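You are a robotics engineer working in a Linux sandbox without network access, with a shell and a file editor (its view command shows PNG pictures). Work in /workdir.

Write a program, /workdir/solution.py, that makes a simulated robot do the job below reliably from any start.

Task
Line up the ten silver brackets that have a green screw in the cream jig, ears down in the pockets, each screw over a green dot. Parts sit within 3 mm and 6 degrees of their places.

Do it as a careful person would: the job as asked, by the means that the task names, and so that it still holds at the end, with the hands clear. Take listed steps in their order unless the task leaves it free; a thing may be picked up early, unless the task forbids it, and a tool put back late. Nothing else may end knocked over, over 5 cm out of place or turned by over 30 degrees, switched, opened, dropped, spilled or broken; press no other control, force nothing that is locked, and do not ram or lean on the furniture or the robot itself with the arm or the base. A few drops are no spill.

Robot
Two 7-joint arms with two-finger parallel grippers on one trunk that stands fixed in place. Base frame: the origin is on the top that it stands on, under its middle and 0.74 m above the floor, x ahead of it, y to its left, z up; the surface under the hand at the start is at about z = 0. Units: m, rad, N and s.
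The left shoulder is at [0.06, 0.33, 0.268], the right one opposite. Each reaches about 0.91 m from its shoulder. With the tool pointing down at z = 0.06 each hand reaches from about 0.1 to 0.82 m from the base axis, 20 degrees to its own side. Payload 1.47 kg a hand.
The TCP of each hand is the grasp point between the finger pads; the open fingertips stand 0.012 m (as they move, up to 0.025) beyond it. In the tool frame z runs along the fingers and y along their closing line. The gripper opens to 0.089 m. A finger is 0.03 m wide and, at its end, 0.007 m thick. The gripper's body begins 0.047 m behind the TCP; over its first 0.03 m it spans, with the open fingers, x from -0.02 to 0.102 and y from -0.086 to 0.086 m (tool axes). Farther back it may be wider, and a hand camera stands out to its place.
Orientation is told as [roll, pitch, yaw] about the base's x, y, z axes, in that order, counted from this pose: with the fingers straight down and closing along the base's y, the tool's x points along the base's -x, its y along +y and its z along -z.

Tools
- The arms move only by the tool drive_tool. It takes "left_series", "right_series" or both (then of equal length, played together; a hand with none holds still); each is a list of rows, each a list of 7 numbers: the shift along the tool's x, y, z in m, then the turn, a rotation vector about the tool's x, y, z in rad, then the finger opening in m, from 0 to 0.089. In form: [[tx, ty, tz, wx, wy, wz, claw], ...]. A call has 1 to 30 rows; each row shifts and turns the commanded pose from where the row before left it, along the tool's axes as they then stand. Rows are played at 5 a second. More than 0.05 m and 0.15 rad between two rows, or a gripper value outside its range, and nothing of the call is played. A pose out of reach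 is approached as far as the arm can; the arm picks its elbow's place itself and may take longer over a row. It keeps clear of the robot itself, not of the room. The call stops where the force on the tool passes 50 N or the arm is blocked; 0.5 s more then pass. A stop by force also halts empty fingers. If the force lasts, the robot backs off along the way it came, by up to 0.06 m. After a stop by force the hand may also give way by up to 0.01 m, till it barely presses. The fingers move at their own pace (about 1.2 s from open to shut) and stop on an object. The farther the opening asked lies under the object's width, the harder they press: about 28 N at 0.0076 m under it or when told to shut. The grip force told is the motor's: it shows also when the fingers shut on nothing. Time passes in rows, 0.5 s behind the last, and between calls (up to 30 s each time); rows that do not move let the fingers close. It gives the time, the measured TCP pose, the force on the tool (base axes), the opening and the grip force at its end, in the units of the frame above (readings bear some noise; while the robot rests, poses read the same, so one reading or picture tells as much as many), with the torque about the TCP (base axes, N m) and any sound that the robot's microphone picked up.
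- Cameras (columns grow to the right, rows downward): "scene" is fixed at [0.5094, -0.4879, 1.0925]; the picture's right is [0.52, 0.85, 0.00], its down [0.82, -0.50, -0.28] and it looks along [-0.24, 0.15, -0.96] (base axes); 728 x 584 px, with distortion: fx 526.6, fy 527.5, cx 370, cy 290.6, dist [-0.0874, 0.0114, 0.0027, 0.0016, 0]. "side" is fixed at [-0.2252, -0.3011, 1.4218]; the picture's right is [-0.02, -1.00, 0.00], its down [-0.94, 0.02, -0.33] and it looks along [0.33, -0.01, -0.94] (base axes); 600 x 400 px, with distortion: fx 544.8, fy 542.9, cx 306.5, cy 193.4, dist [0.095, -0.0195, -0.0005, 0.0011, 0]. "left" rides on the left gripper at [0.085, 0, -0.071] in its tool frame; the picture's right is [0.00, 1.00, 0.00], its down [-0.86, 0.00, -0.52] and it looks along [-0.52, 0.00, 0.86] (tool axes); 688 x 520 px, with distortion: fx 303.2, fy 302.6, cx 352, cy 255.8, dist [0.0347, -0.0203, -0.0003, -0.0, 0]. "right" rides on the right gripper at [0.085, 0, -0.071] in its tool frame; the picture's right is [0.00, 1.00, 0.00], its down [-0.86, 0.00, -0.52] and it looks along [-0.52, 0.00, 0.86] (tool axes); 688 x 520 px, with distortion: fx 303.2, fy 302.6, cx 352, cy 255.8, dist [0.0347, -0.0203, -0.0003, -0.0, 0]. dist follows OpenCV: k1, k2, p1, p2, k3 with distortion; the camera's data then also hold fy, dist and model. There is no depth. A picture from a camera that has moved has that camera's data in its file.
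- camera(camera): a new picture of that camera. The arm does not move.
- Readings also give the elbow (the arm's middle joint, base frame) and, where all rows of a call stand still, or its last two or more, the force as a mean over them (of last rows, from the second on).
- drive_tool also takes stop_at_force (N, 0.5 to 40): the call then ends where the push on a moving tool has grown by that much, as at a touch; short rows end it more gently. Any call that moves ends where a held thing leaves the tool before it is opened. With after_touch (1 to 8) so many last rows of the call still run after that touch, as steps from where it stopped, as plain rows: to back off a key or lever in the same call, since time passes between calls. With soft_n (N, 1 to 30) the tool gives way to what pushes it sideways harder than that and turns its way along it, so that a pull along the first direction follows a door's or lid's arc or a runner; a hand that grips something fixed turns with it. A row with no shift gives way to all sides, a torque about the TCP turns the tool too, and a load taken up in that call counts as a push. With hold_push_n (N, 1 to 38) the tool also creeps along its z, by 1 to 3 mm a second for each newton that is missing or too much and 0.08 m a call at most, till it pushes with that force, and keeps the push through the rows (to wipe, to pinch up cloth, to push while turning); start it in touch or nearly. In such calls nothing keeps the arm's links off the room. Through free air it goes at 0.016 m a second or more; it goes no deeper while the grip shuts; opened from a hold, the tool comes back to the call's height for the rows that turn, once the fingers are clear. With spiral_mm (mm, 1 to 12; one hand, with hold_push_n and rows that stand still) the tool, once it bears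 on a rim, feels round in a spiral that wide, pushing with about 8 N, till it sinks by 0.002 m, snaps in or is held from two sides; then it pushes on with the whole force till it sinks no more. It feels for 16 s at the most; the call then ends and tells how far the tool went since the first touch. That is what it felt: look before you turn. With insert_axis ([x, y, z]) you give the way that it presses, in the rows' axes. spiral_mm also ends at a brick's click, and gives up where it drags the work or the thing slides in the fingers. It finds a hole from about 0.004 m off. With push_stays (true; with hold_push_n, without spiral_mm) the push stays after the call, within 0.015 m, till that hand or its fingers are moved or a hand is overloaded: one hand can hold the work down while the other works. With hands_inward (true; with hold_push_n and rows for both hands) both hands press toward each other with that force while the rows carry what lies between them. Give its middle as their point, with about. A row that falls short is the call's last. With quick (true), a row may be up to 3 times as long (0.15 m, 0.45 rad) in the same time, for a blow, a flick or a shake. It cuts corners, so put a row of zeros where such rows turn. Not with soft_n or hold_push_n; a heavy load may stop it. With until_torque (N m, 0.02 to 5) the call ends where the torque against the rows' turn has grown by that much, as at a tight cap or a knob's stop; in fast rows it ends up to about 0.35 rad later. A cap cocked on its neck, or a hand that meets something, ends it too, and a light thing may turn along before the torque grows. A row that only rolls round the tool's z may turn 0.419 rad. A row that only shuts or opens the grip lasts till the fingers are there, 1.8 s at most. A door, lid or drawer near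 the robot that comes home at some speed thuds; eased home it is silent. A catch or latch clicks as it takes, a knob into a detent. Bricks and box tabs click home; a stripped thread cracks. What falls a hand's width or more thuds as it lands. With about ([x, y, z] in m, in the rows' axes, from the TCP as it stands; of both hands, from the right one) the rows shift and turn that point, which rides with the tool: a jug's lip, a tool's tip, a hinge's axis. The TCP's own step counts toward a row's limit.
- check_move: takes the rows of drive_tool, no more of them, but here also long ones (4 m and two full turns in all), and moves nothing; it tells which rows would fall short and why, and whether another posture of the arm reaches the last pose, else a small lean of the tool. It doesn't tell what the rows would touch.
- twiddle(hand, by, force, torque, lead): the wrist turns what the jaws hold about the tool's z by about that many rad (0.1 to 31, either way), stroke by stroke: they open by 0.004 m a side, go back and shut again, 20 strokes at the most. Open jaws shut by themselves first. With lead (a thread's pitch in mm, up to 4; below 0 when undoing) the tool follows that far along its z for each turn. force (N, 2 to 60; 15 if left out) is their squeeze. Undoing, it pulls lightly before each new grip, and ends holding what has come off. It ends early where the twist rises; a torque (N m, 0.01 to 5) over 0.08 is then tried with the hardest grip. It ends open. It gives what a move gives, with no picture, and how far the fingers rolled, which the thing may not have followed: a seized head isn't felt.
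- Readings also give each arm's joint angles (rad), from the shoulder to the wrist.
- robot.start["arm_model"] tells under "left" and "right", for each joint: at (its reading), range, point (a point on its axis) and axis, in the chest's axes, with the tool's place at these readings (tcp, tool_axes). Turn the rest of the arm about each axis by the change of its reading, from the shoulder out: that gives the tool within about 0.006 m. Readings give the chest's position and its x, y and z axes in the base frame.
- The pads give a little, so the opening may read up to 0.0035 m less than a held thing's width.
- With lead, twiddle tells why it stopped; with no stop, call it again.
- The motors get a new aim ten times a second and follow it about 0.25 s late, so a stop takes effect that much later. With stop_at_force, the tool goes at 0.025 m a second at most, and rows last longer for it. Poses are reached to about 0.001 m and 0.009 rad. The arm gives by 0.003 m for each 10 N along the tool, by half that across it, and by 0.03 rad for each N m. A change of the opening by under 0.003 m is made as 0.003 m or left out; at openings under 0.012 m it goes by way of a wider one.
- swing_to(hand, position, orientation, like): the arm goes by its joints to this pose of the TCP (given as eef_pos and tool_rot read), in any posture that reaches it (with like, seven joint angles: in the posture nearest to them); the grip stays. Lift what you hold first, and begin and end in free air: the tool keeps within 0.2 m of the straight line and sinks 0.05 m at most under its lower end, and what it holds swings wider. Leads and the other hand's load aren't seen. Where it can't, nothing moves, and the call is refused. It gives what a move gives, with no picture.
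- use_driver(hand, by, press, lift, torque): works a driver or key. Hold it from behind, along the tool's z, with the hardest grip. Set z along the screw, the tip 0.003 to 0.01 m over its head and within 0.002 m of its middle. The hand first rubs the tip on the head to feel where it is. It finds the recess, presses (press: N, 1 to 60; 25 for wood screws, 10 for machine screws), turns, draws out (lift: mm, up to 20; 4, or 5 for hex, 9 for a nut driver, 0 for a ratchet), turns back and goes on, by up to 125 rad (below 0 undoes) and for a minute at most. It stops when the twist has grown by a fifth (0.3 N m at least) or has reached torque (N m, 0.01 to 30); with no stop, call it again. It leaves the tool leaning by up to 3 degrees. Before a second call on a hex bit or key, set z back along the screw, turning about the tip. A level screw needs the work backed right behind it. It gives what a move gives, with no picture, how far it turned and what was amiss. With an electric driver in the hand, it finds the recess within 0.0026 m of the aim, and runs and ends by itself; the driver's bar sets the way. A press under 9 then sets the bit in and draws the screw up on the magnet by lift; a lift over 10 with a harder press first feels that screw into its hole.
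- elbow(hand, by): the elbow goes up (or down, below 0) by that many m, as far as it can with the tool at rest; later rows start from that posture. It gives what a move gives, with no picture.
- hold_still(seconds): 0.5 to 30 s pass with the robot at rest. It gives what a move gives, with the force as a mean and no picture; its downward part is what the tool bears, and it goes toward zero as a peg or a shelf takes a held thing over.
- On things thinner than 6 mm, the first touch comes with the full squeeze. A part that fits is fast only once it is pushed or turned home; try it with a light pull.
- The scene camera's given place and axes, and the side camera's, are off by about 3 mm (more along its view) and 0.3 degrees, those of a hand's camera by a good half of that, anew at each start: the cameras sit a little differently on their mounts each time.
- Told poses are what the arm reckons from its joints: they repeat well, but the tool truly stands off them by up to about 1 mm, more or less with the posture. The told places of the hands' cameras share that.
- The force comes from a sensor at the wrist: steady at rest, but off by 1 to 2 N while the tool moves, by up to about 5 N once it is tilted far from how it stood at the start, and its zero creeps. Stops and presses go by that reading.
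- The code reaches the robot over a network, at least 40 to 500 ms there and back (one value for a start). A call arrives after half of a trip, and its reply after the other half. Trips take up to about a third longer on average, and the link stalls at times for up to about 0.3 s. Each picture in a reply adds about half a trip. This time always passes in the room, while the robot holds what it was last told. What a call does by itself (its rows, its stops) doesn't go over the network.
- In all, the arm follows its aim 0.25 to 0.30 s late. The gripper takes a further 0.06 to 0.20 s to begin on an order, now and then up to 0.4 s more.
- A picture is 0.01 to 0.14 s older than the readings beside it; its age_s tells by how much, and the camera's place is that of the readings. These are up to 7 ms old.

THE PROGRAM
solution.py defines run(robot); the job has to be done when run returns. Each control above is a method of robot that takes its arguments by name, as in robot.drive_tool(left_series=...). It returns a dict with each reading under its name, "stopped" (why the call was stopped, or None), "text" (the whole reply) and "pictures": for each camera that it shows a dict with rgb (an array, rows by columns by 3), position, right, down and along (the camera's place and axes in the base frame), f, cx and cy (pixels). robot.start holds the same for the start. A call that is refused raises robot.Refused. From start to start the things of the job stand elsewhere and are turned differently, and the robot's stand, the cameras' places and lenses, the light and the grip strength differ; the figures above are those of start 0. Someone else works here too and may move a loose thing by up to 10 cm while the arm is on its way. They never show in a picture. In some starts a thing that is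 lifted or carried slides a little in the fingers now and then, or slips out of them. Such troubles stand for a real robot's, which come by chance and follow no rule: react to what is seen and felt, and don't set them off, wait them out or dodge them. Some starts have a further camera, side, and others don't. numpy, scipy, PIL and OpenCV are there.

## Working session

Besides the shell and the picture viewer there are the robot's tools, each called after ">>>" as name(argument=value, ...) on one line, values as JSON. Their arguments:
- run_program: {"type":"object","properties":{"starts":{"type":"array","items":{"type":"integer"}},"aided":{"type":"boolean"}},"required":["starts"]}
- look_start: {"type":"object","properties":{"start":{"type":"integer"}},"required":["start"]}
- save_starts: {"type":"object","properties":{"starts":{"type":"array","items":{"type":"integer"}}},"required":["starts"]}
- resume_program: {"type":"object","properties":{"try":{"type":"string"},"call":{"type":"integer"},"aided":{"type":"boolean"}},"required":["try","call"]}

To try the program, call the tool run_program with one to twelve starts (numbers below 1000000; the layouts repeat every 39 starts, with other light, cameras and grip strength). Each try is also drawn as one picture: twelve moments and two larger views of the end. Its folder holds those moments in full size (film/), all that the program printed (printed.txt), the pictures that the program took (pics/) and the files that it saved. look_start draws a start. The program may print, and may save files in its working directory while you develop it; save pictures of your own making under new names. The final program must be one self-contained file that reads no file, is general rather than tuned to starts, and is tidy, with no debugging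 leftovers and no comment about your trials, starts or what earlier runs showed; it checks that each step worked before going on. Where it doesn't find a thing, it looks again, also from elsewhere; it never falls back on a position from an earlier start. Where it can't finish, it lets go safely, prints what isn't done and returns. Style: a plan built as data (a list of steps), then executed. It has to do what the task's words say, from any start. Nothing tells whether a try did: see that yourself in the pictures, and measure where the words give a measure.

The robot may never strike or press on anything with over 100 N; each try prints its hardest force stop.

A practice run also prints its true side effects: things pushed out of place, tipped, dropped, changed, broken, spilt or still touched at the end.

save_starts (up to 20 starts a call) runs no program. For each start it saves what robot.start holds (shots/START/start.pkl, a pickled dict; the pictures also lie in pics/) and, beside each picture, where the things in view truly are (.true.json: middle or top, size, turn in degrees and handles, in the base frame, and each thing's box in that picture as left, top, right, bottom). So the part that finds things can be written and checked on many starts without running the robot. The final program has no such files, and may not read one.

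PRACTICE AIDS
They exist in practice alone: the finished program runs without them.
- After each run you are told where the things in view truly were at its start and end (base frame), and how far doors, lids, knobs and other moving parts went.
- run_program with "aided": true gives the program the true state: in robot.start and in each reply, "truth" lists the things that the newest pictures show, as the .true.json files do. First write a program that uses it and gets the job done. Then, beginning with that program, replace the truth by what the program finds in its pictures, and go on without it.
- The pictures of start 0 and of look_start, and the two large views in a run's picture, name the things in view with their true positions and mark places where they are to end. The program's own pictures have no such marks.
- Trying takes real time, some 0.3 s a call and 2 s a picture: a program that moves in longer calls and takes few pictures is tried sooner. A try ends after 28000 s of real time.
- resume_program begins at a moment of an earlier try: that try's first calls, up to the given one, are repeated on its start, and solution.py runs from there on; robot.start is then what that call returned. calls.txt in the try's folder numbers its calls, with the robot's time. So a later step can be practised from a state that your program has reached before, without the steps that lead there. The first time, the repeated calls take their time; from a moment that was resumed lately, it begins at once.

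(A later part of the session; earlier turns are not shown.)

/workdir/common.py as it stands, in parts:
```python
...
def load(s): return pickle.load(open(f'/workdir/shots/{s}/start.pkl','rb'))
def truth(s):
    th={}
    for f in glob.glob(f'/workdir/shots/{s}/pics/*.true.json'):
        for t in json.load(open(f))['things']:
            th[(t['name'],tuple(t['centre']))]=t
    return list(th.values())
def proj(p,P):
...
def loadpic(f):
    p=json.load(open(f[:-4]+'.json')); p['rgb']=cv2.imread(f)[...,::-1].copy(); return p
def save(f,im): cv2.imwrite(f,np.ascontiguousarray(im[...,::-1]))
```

View /workdir/runs/003_start2/film.png

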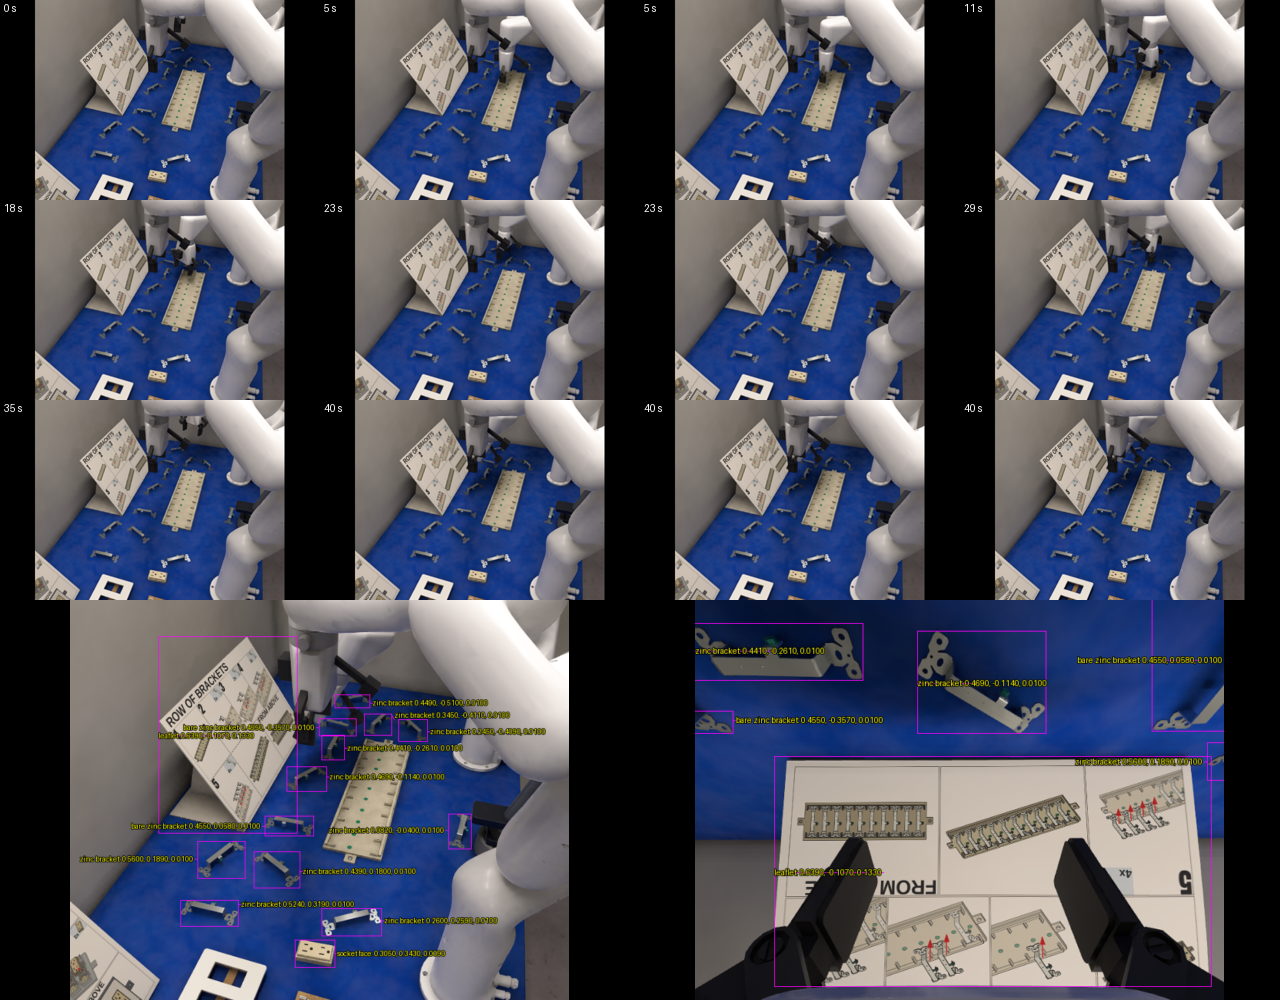

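```bash
cd /workdir; python3 -c "
import cv2,numpy as np
d='runs/003_start2/pics/'
ims=[cv2.imread(d+f'{s:03d}_right.png') for s in (4,6,22,24,27,29)]
cv2.imwrite('v/a.png',np.vstack([np.hstack(ims[:3]),np.hstack(ims[3:])]))
"
```

```text
(no output)
```

View /workdir/v/a.png

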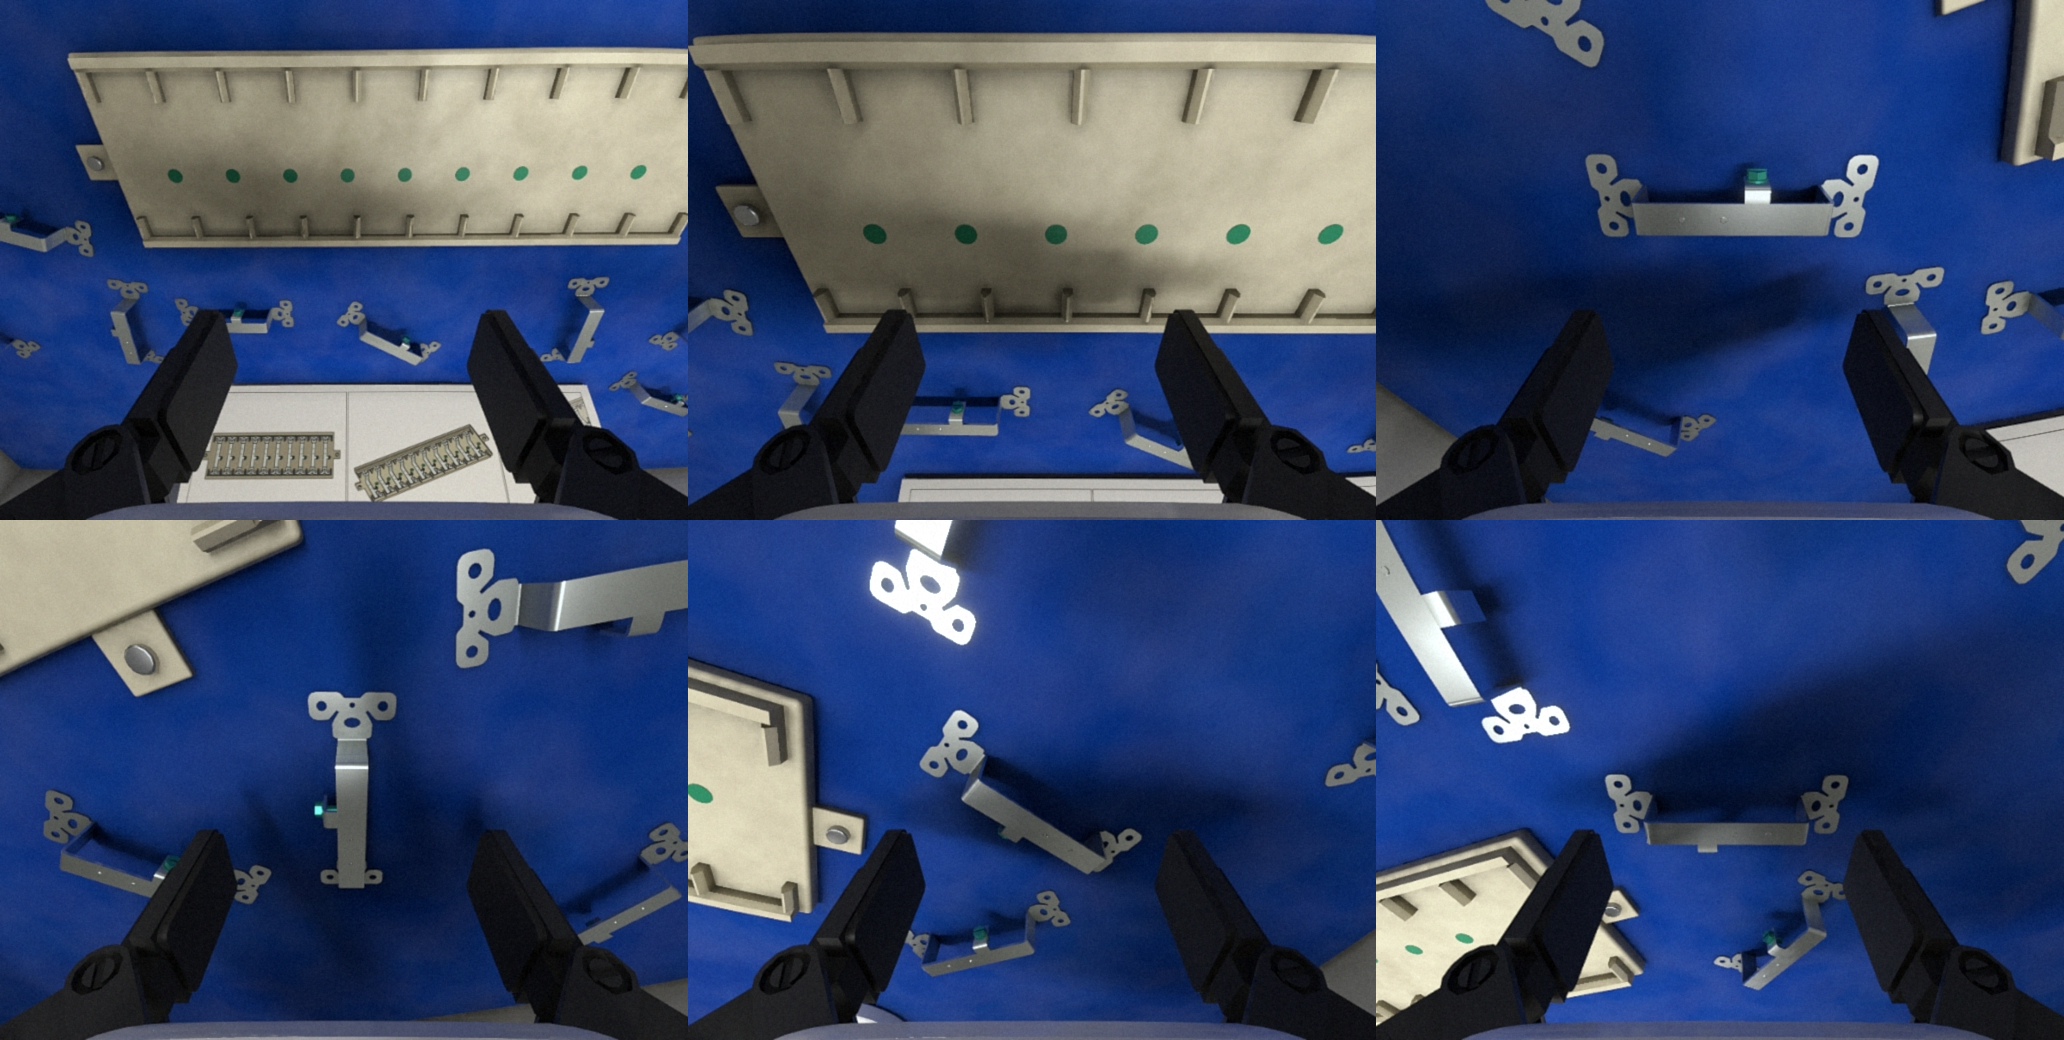

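```bash
cd /workdir; cat >> common.py <<'E'
def rectf(p,c,yaw,hx,hy,res,z):
    """image columns = local x, rows = -local y"""
    xs=np.arange(-hx,hx+1e-9,res); ys=np.arange(hy,-hy-1e-9,-res)
    X,Y=np.meshgrid(xs,ys); co,si=np.cos(yaw),np.sin(yaw)
    uv=proj(p,np.stack([c[0]+co*X-si*Y,c[1]+si*X+co*Y,np.full_like(X,z)],-1)).astype(np.float32)
    return cv2.remap(p['rgb'],uv[...,0],uv[...,1],cv2.INTER_CUBIC)
def grid(im,hx,hy,res,step=0.01):
    im=im.copy(); ov=im.copy()
    for x in np.arange(-int(hx/step),int(hx/step)+1)*step:
        u=int(round((x+hx)/res)); cv2.line(ov,(u,0),(u,im.shape[0]),(255,255,0) if abs(x)>1e-9 else (255,0,0),1); cv2.putText(im,str(int(round(x*1000))),(u+2,12),0,0.4,(255,255,255))
    for y in np.arange(-int(hy/step),int(hy/step)+1)*step:
        v=int(round((hy-y)/res)); cv2.line(ov,(0,v),(im.shape[1],v),(255,255,0) if abs(y)>1e-9 else (255,0,0),1); cv2.putText(im,str(int(round(y*1000))),(2,v-2),0,0.4,(255,255,255))
    return cv2.addWeighted(im,0.65,ov,0.35,0)
E
python3 - <<'E'
from common import *
d='runs/003_start2/pics/'
rows=[]
for n in (22,24,27,29):
    p=loadpic(d+f'{n:03d}_right.png')
    rows.append(np.hstack([grid(rectf(p,(0.345,-0.411),np.radians(71),0.06,0.025,0.000125,z),0.06,0.025,0.000125) for z in(0.001,0.0205)]))
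save('v/a.png',np.vstack(rows))
E
```

```text
(no output)
```

View /workdir/v/a.png

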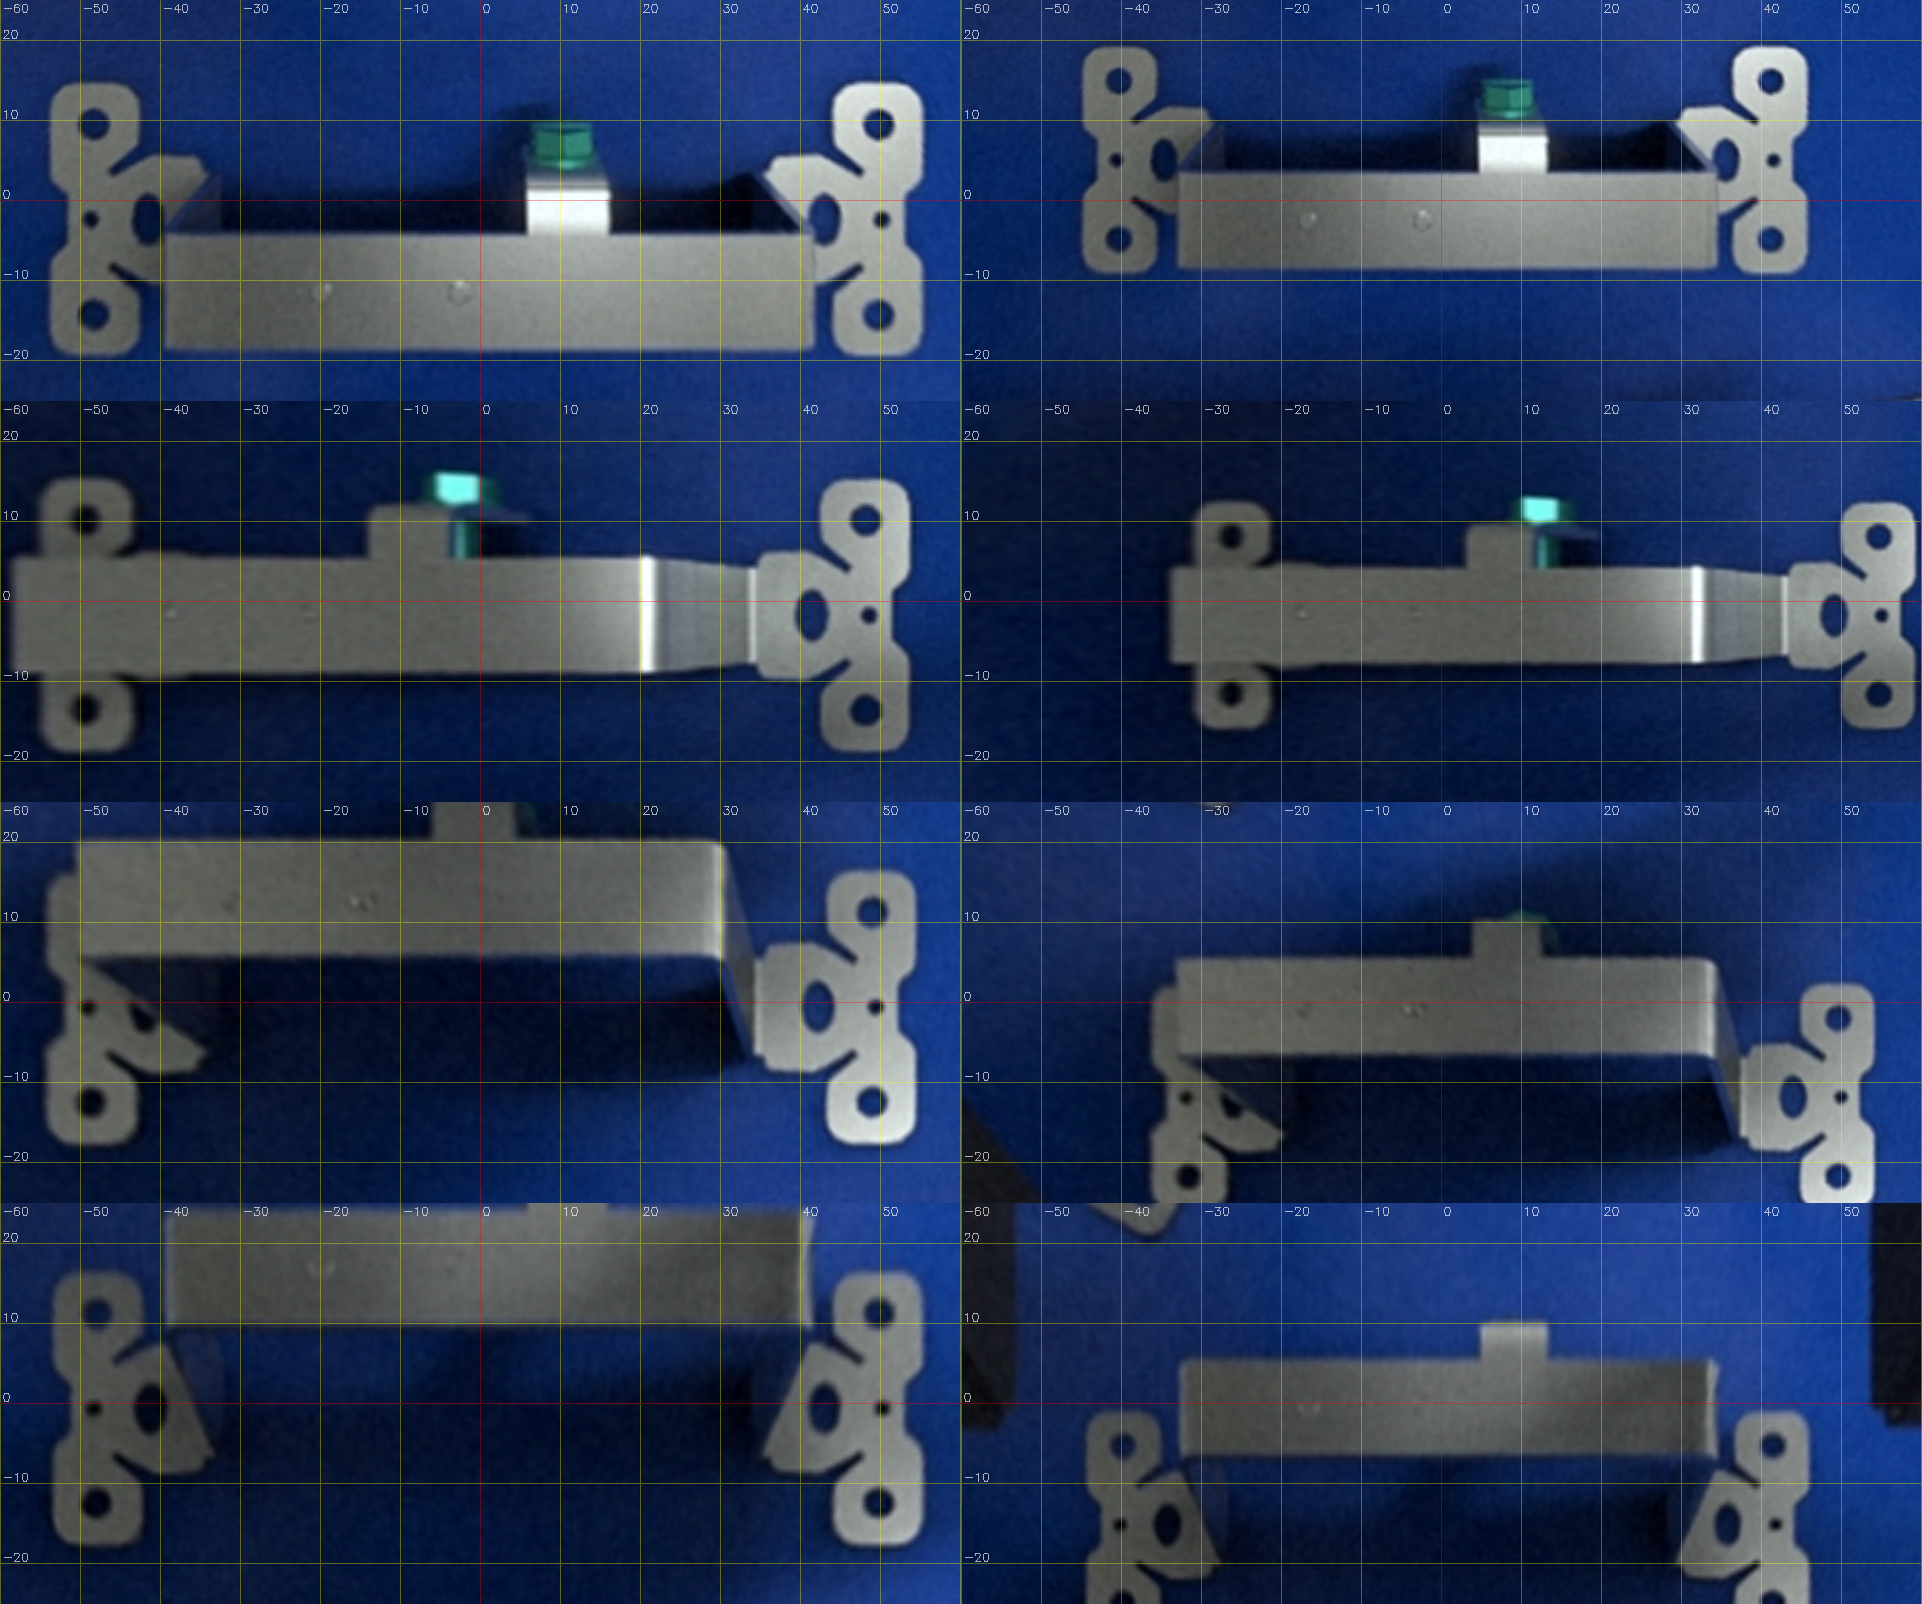

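```bash
cd /workdir; python3 - <<'E'
from common import *
d='runs/003_start2/pics/'
rows=[]
for n in (6,9,4):
    p=loadpic(d+f'{n:03d}_right.png')
    rows.append(grid(rectf(p,(0.3,-0.2),np.radians(90),0.15,0.07,0.0002,0.008),0.15,0.07,0.0002))
save('v/a.png',np.vstack(rows[:2]))
E
```

```text
(no output)
```

View /workdir/v/a.png

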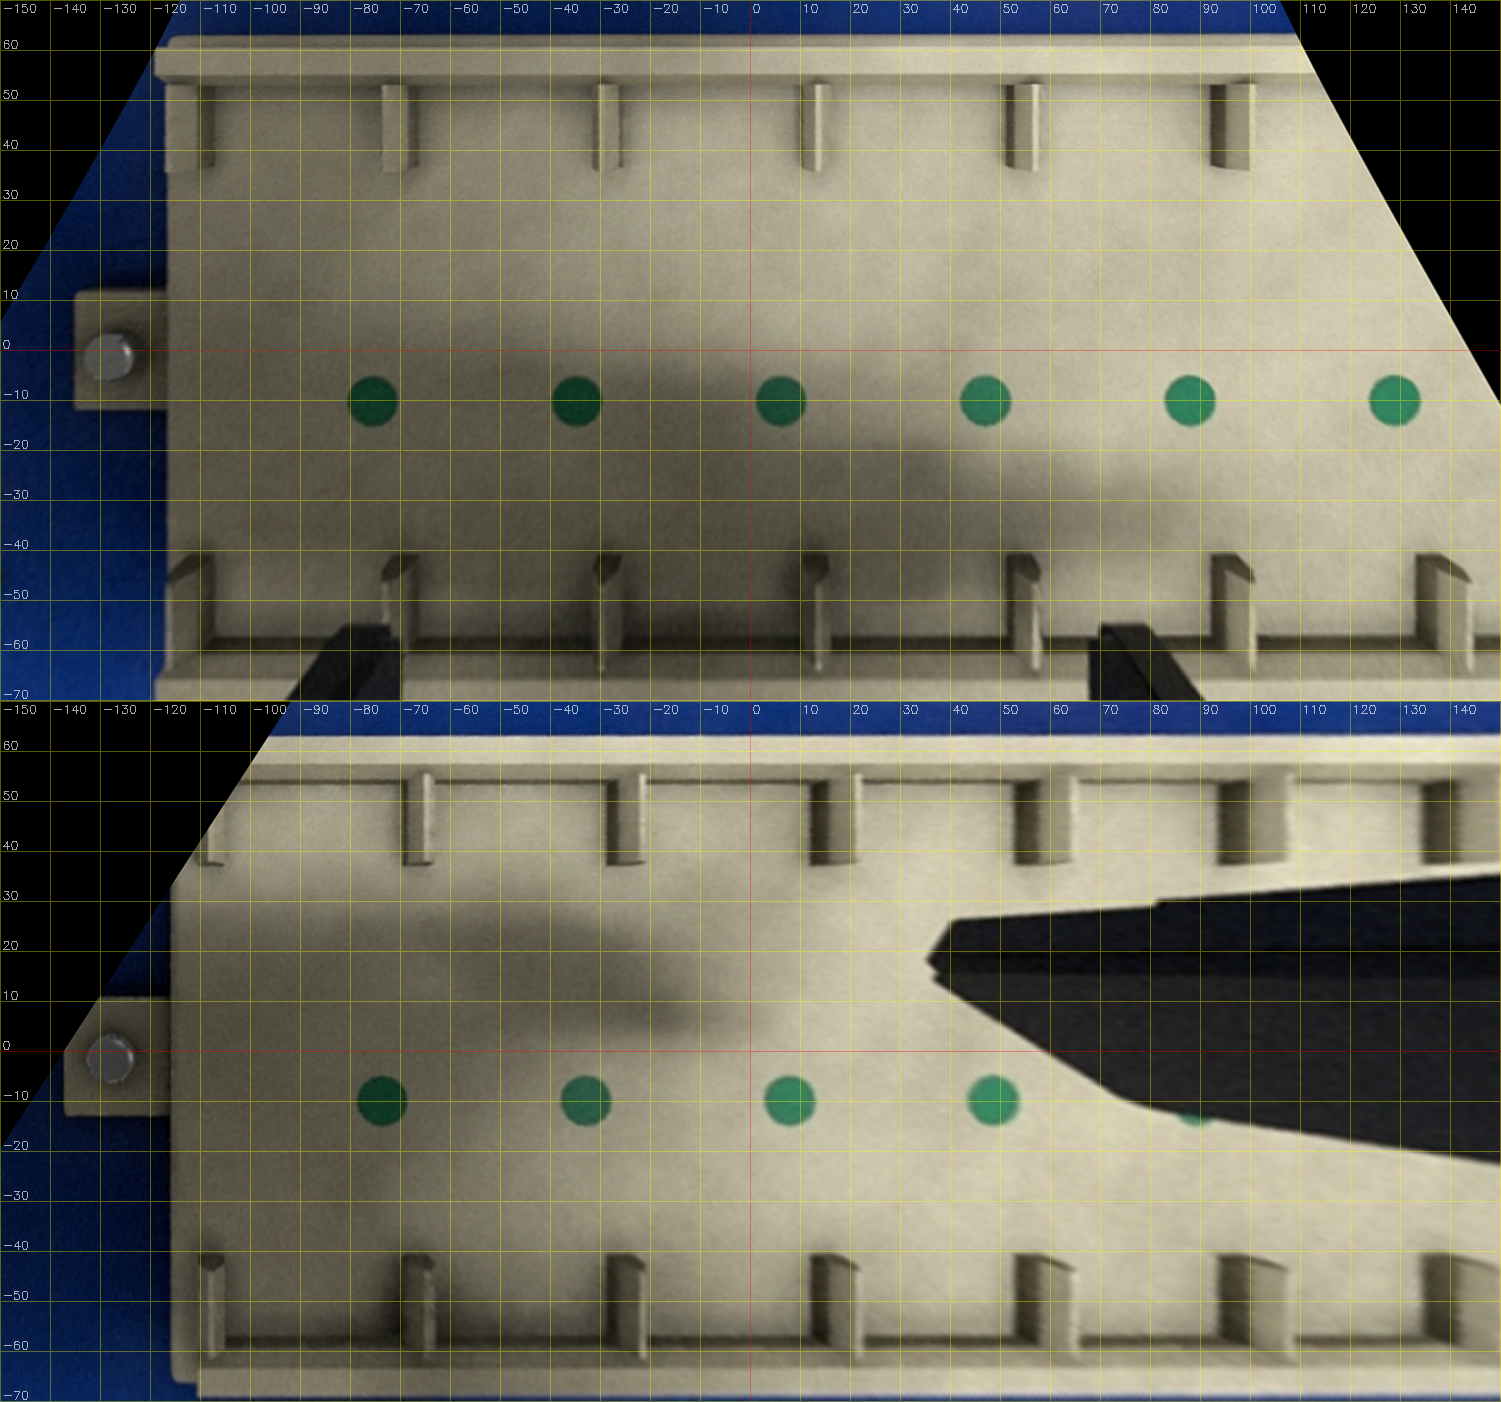

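```bash
cd /workdir
python3 - <<'E'
from common import *
R=[]
for s in range(39):
    T=truth(s); lf=[t for t in T if t['name']=='leaflet']
    for t in T:
        if t['name']!='zinc bracket': continue
        x,y,_=t['centre']
        dl=np.nan
        if lf:
            c=lf[0]['centre']; dl=np.hypot(max(0,abs(x-c[0])-0.0965),max(0,abs(y-c[1])-0.21))
        R.append((s,x,y,t['yaw'],np.hypot(x-.06,y+.33),np.hypot(x-.06,y-.33),np.hypot(x,y),dl, (y-lf[0]['centre'][1]) if lf else np.nan))
R=np.array(R); np.set_printoptions(precision=3,suppress=True,linewidth=200)
print('s x y yaw dR dL dpole dleaf yrel')
print('near right base'); print(R[np.argsort(R[:,4])[:24]])
print('near left base'); print(R[np.argsort(R[:,5])[:6]])
print('near pole'); print(R[np.argsort(R[:,6])[:10]])
print('near leaflet'); print(R[np.argsort(R[:,7])[:14]])
print('far x'); print(R[np.argsort(-R[:,1])[:8]])
print('yrel'); print(R[np.argsort(R[:,8])[:8]])
print([ (t['centre'][:2],t['yaw']) for s in range(39) for t in truth(s) if t['name']=='leaflet'])
print(set((t['tilt'],tuple(t['size'])) for s in range(39) for t in truth(s) if 'zinc' in t['name']))
E
```

```text
s x y yaw dR dL dpole dleaf yrel
near right base
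[[  23.       0.167   -0.299  111.       0.111    0.638    0.342    0.389   -0.307]
 [   9.       0.053   -0.217  -18.       0.113    0.547    0.223    0.443   -0.213]
 [  28.       0.166   -0.286  -58.       0.115    0.625    0.331    0.375   -0.007]
 [  30.       0.084   -0.444   97.       0.116    0.774    0.452    0.421   -0.339]
 [  16.       0.178   -0.329   94.       0.118    0.669    0.374      nan      nan]
 [  24.       0.088   -0.215 -112.       0.118    0.546    0.232    0.458    0.058]
 [  37.       0.169   -0.38    55.       0.12     0.718    0.416    0.377   -0.152]
 [   6.       0.139   -0.423   91.       0.122    0.757    0.445    0.346   -0.052]
 [  20.       0.184   -0.345  -86.       0.125    0.686    0.391    0.376   -0.314]
 [  34.       0.159   -0.408  123.       0.126    0.745    0.438    0.383   -0.201]
 [  24.       0.155   -0.414  174.       0.127    0.75     0.442    0.39    -0.141]
 [   8.       0.175   -0.273  -52.       0.128    0.614    0.324    0.368   -0.166]
 [  27.       0.076   -0.202  118.       0.129    0.532    0.216    0.419   -0.087]
 [  26.       0.064   -0.201  -18.       0.129    0.531    0.211    0.468   -0.188]
 [  13.       0.152   -0.231  110.       0.135    0.568    0.277    0.387   -0.097]
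 [   4.       0.14    -0.441 -108.       0.137    0.775    0.463    0.421   -0.334]
 [  10.       0.193   -0.369  -15.       0.139    0.712    0.416    0.321   -0.321]
 [  19.       0.189   -0.278  133.       0.139    0.622    0.336    0.364   -0.258]
 [   9.       0.175   -0.409 -151.       0.14     0.748    0.445    0.375   -0.405]
 [  35.       0.084   -0.192   74.       0.14     0.523    0.21     0.404   -0.114]
 [  29.       0.2     -0.318  -11.       0.141    0.663    0.376    0.348   -0.294]
 [   6.       0.081   -0.191   44.       0.141    0.521    0.207    0.404    0.18 ]
 [  30.       0.045   -0.188  -83.       0.143    0.518    0.193    0.439   -0.083]
 [   4.       0.167   -0.235  170.       0.143    0.575    0.288    0.375   -0.128]]
near left base
[[   9.       0.092    0.231 -165.       0.562    0.104    0.249    0.404    0.235]
 [  10.       0.042    0.226 -180.       0.556    0.106    0.23     0.457    0.274]
 [  29.       0.176    0.315   76.       0.655    0.117    0.361    0.384    0.339]
 [  20.       0.176    0.277  146.       0.618    0.128    0.328    0.382    0.308]
 [  14.       0.192    0.314   67.       0.657    0.133    0.368    0.362    0.341]
 [  19.       0.186    0.373  -57.       0.714    0.133    0.417    0.407    0.393]]
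near pole
[[   2.       0.082   -0.04    84.       0.291    0.371    0.091    0.461    0.067]
 [  23.       0.093    0.055  -84.       0.386    0.277    0.108    0.451    0.047]
 [   6.       0.11    -0.011  131.       0.323    0.345    0.111    0.404    0.36 ]
 [  33.       0.118    0.02   123.       0.355    0.315    0.12     0.435    0.172]
 [   3.       0.039    0.123 -119.       0.453    0.208    0.129    0.49     0.241]
 [   7.       0.13     0.003   43.       0.34     0.334    0.13     0.334    0.321]
 [  37.       0.083    0.101  -64.       0.432    0.23     0.131    0.479    0.329]
 [  33.       0.105   -0.081 -162.       0.253    0.413    0.133    0.449    0.071]
 [  20.       0.119   -0.06   -92.       0.276    0.394    0.133    0.426   -0.029]
 [  28.       0.135   -0.022 -121.       0.317    0.36     0.137    0.409    0.257]]
near leaflet
[[  20.       0.507   -0.208  -85.       0.463    0.699    0.548    0.039   -0.177]
 [  27.       0.474    0.142 -176.       0.628    0.455    0.495    0.052    0.257]
 [  32.       0.489    0.011  -74.       0.548    0.535    0.489    0.06     0.028]
 [   3.       0.561    0.154 -180.       0.697    0.531    0.582    0.062    0.272]
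 [  18.       0.502    0.216   -5.       0.702    0.456    0.546    0.063    0.273]
 [  14.       0.465    0.041 -125.       0.549    0.498    0.467    0.064    0.068]
 [  18.       0.424    0.021 -176.       0.506    0.477    0.425    0.068    0.078]
 [  30.       0.464    0.171  176.       0.644    0.434    0.495    0.069    0.276]
 [  22.       0.472   -0.128  179.       0.459    0.616    0.489    0.071   -0.021]
 [   8.       0.472   -0.253 -110.       0.419    0.714    0.536    0.071   -0.146]
 [  36.       0.366   -0.235  -60.       0.32     0.643    0.435    0.074    0.071]
 [   2.       0.469   -0.114   57.       0.463    0.604    0.483    0.074   -0.007]
 [  34.       0.469   -0.353  -13.       0.41     0.796    0.587    0.074   -0.146]
 [   5.       0.503    0.171  174.       0.669    0.471    0.531    0.074    0.272]]
far x
[[  33.       0.635   -0.463  -86.       0.59     0.98     0.786    0.101   -0.311]
 [  22.       0.625    0.217   29.       0.786    0.576    0.662    0.114    0.324]
 [   8.       0.611    0.183  120.       0.753    0.57     0.638    0.08     0.29 ]
 [  29.       0.61    -0.382   64.       0.552    0.9      0.72     0.148   -0.358]
 [  26.       0.606   -0.368  -97.       0.547    0.886    0.709    0.145   -0.355]
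 [   4.       0.603   -0.453  129.       0.557    0.953    0.754    0.136   -0.346]
 [  11.       0.599   -0.343 -161.       0.539    0.862    0.69     0.107   -0.317]
 [  17.       0.591   -0.037  105.       0.606    0.645    0.592      nan      nan]]
yrel
[[  10.       0.324   -0.533   25.       0.333    0.902    0.624    0.324   -0.485]
 [  24.       0.479   -0.75   -71.       0.593    1.158    0.89     0.275   -0.477]
 [  18.       0.27    -0.512    7.       0.278    0.868    0.579    0.331   -0.455]
 [  26.       0.392   -0.466  -88.       0.359    0.862    0.609    0.281   -0.453]
 [  32.       0.307   -0.465  -75.       0.281    0.832    0.557    0.339   -0.448]
 [  22.       0.4     -0.554   92.       0.407    0.947    0.683    0.277   -0.447]
 [  27.       0.462   -0.557  -45.       0.462    0.974    0.724    0.234   -0.442]
 [   6.       0.274   -0.811 -162.       0.526    1.161    0.856    0.312   -0.44 ]]
[([0.624, -0.396], -90.0), ([0.647, 0.021], -90.0), ([0.639, -0.107], -90.0), ([0.625, -0.118], -91.0), ([0.639, -0.107], -90.0), ([0.639, -0.101], -88.0), ([0.582, -0.371], -87.0), ([0.541, -0.318], -92.0), ([0.639, -0.107], -90.0), ([0.592, -0.004], -90.0), ([0.591, -0.048], -89.0), ([0.64, -0.026], -90.0), ([0.643, 0.014], -91.0), ([0.636, -0.134], -90.0), ([0.626, -0.027], -91.0), ([0.647, -0.035], -91.0), ([0.589, -0.057], -90.0), ([0.646, -0.02], -90.0), ([0.642, -0.031], -90.0), ([0.648, 0.027], -89.0), ([0.639, -0.107], -90.0), ([0.64, 0.008], -89.0), ([0.642, -0.273], -89.0), ([0.639, -0.013], -92.0), ([0.629, -0.013], -92.0), ([0.592, -0.115], -92.0), ([0.638, -0.279], -92.0), ([0.634, -0.024], -89.0), ([0.581, -0.105], -91.0), ([0.589, -0.157], -90.0), ([0.645, -0.017], -91.0), ([0.65, -0.152], -90.0), ([0.639, -0.207], -90.0), ([0.585, -0.078], -88.0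), ([0.536, -0.306], -90.0), ([0.643, -0.228], -91.0), ([0.639, -0.007], -90.0)]
{(0, (0.106, 0.033, 0.02))}
```

```bash
cd /workdir; mkdir -p src; cat > kin0.py <<'E'
import numpy as np
from scipy.spatial.transform import Rotation as Rot
R0=np.diag([-1.,1.,-1.])
def rot_of(rpy): return Rot.from_euler('xyz',rpy).as_matrix()@R0
DH=[(0,0,0),(-90,0,0),(90,0,0.293),(90,0.0525,0),(90,0.0775,0.3425),(90,0,0),(-90,0.076,0.097)]
SIGN={'right':np.ones(7),'left':np.array([-1,1,-1,1,-1,1,-1.])}
SH={'right':np.array([0.06,-0.33,0.268]),'left':np.array([0.06,0.33,0.268])}
TOOL=0.1497
def frames(h,q):
    q=np.atleast_2d(q)*SIGN[h]; n=len(q); T=np.tile(np.eye(4),(n,1,1)); T[:,:3,3]=SH[h]; out=[T]
    for i,(al,a,d) in enumerate(DH):
        ca,sa=np.cos(np.radians(al)),np.sin(np.radians(al)); c,s=np.cos(q[:,i]),np.sin(q[:,i])
        M=np.zeros((n,4,4)); M[:,0,0]=c;M[:,0,1]=-s;M[:,0,3]=a
        M[:,1,0]=s*ca;M[:,1,1]=c*ca;M[:,1,2]=-sa;M[:,1,3]=-sa*d
        M[:,2,0]=s*sa;M[:,2,1]=c*sa;M[:,2,2]=ca;M[:,2,3]=ca*d;M[:,3,3]=1
        T=T@M; out.append(T)
    M=np.eye(4); M[2,3]=TOOL; out.append(T@M)
    return np.stack(out,1)
E
python3 - <<'E'
from common import *; from kin0 import *
np.set_printoptions(precision=4,suppress=True)
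for s in (0,1,2,3,4,5,6,7):
    st=load(s)
    for h in('left','right'):
        F=frames(h,st['arm_model'][h]['at'])[0]
        print(s,h,F[-1,:3,3]-st[h+'_eef_pos'],Rot.from_matrix(F[-1,:3,:3].T@rot_of(st[h+'_tool_rot'])).as_rotvec(),F[4,:3,3]-st[h+'_elbow'],F[-1,:3,3]-np.array(st['arm_model'][h]['tcp'])-[0,0,.268])
E
```

```text
0 left [-0.0953  0.0651 -0.1306] [ 0.2224 -0.2704 -0.0272] [-0.0001 -0.0001 -0.0001] [-0.0954  0.0653 -0.1307]
0 right [-0.0019 -0.0031  0.5454] [-1.1337  0.0278 -0.0033] [ 0.0003 -0.0003 -0.0004] [-0.002  -0.0032  0.5454]
1 left [-0.0587 -0.1319  0.6406] [ 0.4453  1.3298 -0.2352] [-0.      0.0003  0.0001] [-0.0586 -0.1319  0.6405]
1 right [0.0521 0.0372 0.1447] [ 0.2016  0.2395 -0.0114] [-0.0003  0.0004  0.    ] [0.0522 0.0374 0.1447]
2 left [0.0247 0.0086 0.4864] [-0.6384  0.7972  0.0457] [0.0006 0.0002 0.0003] [0.0246 0.0088 0.4863]
2 right [ 0.0147 -0.3511  0.509 ] [ 0.7977  1.0095 -0.7192] [-0.0003  0.0002 -0.0001] [ 0.0148 -0.351   0.509 ]
3 left [0.0314 0.0573 0.4562] [-0.6438  0.759   0.1382] [ 0.      0.0002 -0.0001] [0.0313 0.0576 0.4561]
3 right [-0.0067 -0.2883  0.5244] [ 0.5132  1.1033 -0.6007] [-0.0004  0.      0.0003] [-0.0065 -0.2882  0.5244]
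4 left [ 0.0329 -0.0391  0.4286] [-0.5663  0.6798 -0.0179] [-0.0004  0.0002 -0.0003] [ 0.033  -0.0389  0.4284]
4 right [ 0.052  -0.1866  0.4114] [ 0.1718  0.8559 -0.4093] [-0.0006 -0.0003  0.0001] [ 0.0522 -0.1864  0.4112]
5 left [ 0.0613 -0.0327  0.2074] [-0.2154  0.3858  0.0036] [0.0005 0.0003 0.0001] [ 0.0613 -0.0326  0.2073]
5 right [ 0.0588 -0.2155  0.5149] [ 0.3281  1.0317 -0.4686] [-0.     -0.0005 -0.0006] [ 0.059  -0.2152  0.5149]
6 left [-0.0434  0.0333 -0.074 ] [ 0.1244 -0.1362 -0.0115] [ 0.0002 -0.0001  0.0004] [-0.0435  0.0333 -0.074 ]
6 right [-0.0014 -0.0225  0.4107] [-0.8767  0.0211 -0.0034] [-0.0001  0.0001 -0.0005] [-0.0012 -0.0225  0.4107]
7 left [ 0.0615 -0.0504  0.1488] [-0.2219  0.2319  0.0132] [0.0007 0.0004 0.0002] [ 0.0614 -0.0502  0.1487]
7 right [-0.0253  0.149   0.5157] [-0.7539  0.9596  0.241 ] [ 0.0001 -0.     -0.0004] [-0.0251  0.1489  0.516 ]
```

```bash
cd /workdir; sed -i "s/q=np.atleast_2d(q)\*SIGN\[h\];/q=np.atleast_2d(q)*SIGN[h]; q[:,3]=np.pi-q[:,3];/" kin0.py
python3 - <<'E'
from common import *; from kin0 import *
np.set_printoptions(precision=4,suppress=True)
for s in (0,1,2,3):
    st=load(s)
    for h in('left','right'):
        F=frames(h,st['arm_model'][h]['at'])[0]
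        print(s,h,F[-1,:3,3]-st[h+'_eef_pos'],Rot.from_matrix(F[-1,:3,:3].T@rot_of(st[h+'_tool_rot'])).as_rotvec(),F[4,:3,3]-st[h+'_elbow'],F[-1,:3,3]-np.array(st['arm_model'][h]['tcp'])-[0,0,.268])
print(load(0)['arm_model']['left']['range']==load(0)['arm_model']['right']['range'])
E
```

```text
0 left [ 0.0001 -0.0002  0.0001] [-0.0001 -0.0002  0.0001] [-0.0001 -0.0001 -0.0001] [ 0.  0. -0.]
0 right [0.0001 0.0001 0.    ] [0.0008 0.0006 0.0008] [ 0.0003 -0.0003 -0.0004] [-0.  0.  0.]
1 left [-0.0001 -0.      0.0002] [ 0.0004 -0.0004 -0.0005] [-0.      0.0003  0.0001] [-0.     -0.      0.0001]
1 right [-0.0001 -0.0001  0.    ] [-0.0003 -0.0001 -0.0002] [-0.0003  0.0004  0.    ] [0.     0.0001 0.    ]
2 left [ 0.0002 -0.0001  0.0002] [-0.0008 -0.0002 -0.0003] [0.0006 0.0002 0.0003] [0.0001 0.0001 0.0001]
2 right [-0.0001 -0.0001  0.    ] [-0.0006  0.0003 -0.0016] [-0.0003  0.0002 -0.0001] [ 0. -0.  0.]
3 left [ 0.0001 -0.0003  0.0002] [ 0.0007  0.0011 -0.0011] [ 0.      0.0002 -0.0001] [0.     0.     0.0001]
3 right [-0.0002 -0.0001  0.0001] [ 0.0003  0.0005 -0.0015] [-0.0004  0.      0.0003] [-0.     -0.      0.0001]
True
```

```bash
cd /workdir; cat >> kin0.py <<'E'
LO=np.array([-3.05433,-2.02458,-3.05433,-0.05236,-3.05433,-1.65806,-3.05433]); HI=np.array([3.05433,2.05949,3.05433,3.15905,3.05433,3.10669,3.05433])
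def _rz(a):
    M=np.zeros(np.shape(a)+(3,3)); M[...,0,0]=M[...,1,1]=np.cos(a); M[...,1,0]=np.sin(a); M[...,0,1]=-np.sin(a); M[...,2,2]=1; return M
RX=np.array([[1,0,0],[0,0,-1],[0,1,0.]])
def wrap(a): return (a+np.pi)%(2*np.pi)-np.pi
def ik(h,p,R,n=480,margin=0.08):
    q7=np.linspace(-3.05,3.05,n)
    R6=R@_rz(-q7)@RX
    W=p-(TOOL+0.097)*R[:,2]-0.076*R6[:,:,0]-SH[h]; d=np.linalg.norm(W,axis=1)
    A=0.0525*0.0775-0.293*0.3425; B=0.0525*0.3425+0.293*0.0775
    c=(d*d-(0.0525**2+0.293**2+0.0775**2+0.3425**2))/2/np.hypot(A,B)
    q4=np.arctan2(B,A)-np.arccos(np.clip(c,-1,1)); c4,s4=np.cos(q4),np.sin(q4); z=0*c4
    u3=np.stack([0.0525+0.0775*c4+0.3425*s4,z,0.293+0.0775*s4-0.3425*c4],1); u3/=np.linalg.norm(u3,axis=1)[:,None]
    f3=np.stack([s4,z,-c4],1); cb=(f3*u3).sum(1); n3=f3-cb[:,None]*u3; sb=np.linalg.norm(n3,axis=1); n3/=sb[:,None]
    u=W/d[:,None]; z6=R6[:,:,2]; uz=(u*z6).sum(1); e1=z6-uz[:,None]*u; l=np.linalg.norm(e1,axis=1); e1/=l[:,None]; e2=np.cross(u,e1)
    cp=-cb*uz/(sb*l); ok=(np.abs(c)<1)&(np.abs(cp)<1); sp=np.sqrt(np.clip(1-cp*cp,0,1))
    out=[]
    for sg in(1,-1):
        nn=cp[:,None]*e1+sg*sp[:,None]*e2
        R3=np.stack([u,nn,np.cross(u,nn)],2)@np.stack([u3,n3,np.cross(u3,n3)],1)
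        M=np.swapaxes(R3@RX@_rz(q4)@RX,1,2)@R6
        q5=np.arctan2(M[:,0,2],-M[:,1,2]); q6=np.arctan2(M[:,2,0],M[:,2,1])
        for b in(1,-1):
            q2=b*np.arccos(np.clip(R3[:,2,2],-1,1)); q1=np.arctan2(b*R3[:,1,2],b*R3[:,0,2]); q3=np.arctan2(b*R3[:,2,1],-b*R3[:,2,0])
            out.append((np.stack([q1,q2,q3,np.pi-q4,q5,q6,q7],1)*SIGN[h])[ok])
    Q=np.vstack(out)
    return Q[((Q>LO+margin)&(Q<HI-margin)).all(1)]
def rpy_of(R): return Rot.from_matrix(R@R0).as_euler('xyz')
E
python3 - <<'E'
from common import *; from kin0 import *
import time
np.set_printoptions(precision=3,suppress=True)
for h in ('left','right'):
    p=np.array([0.3,-0.1,0.05]); R=rot_of([0.1,0.2,1.5]); t=time.time(); Q=ik(h,p,R); print(len(Q),time.time()-t)
    F=frames(h,Q)[:,-1]; print(np.abs(F[:,:3,3]-p).max(),np.abs(F[:,:3,:3]-R).max())
tiles=[]
for s,c in ((3,'scene'),(5,'scene'),(1,'scene'),(4,'scene')):
    st=load(s); p=st['pictures'][c]; im=cv2.resize(p['rgb'],None,fx=1.4,fy=1.4)
    for h in('left','right'):
        F=frames(h,st[h+'_joint angles'])[0]
        for i,T in enumerate(F):
            o=proj(p,T[:3,3])*1.4
            for k,col in enumerate([(255,0,0),(0,200,0),(0,0,255)]):
                e=proj(p,T[:3,3]+0.1*T[:3,k])*1.4
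                if i in(2,4,6,8): cv2.line(im,tuple(o.astype(int).tolist()),tuple(e.astype(int).tolist()),col,1)
    tiles.append(im)
save('v/a.png',np.vstack([np.hstack(tiles[:2]),np.hstack(tiles[2:])]))
E
```

```text
434 0.0011730194091796875
4.996003610813204e-16 9.43689570931383e-16
524 0.0007729530334472656
1.457167719820518e-15 3.885780586188048e-15
```

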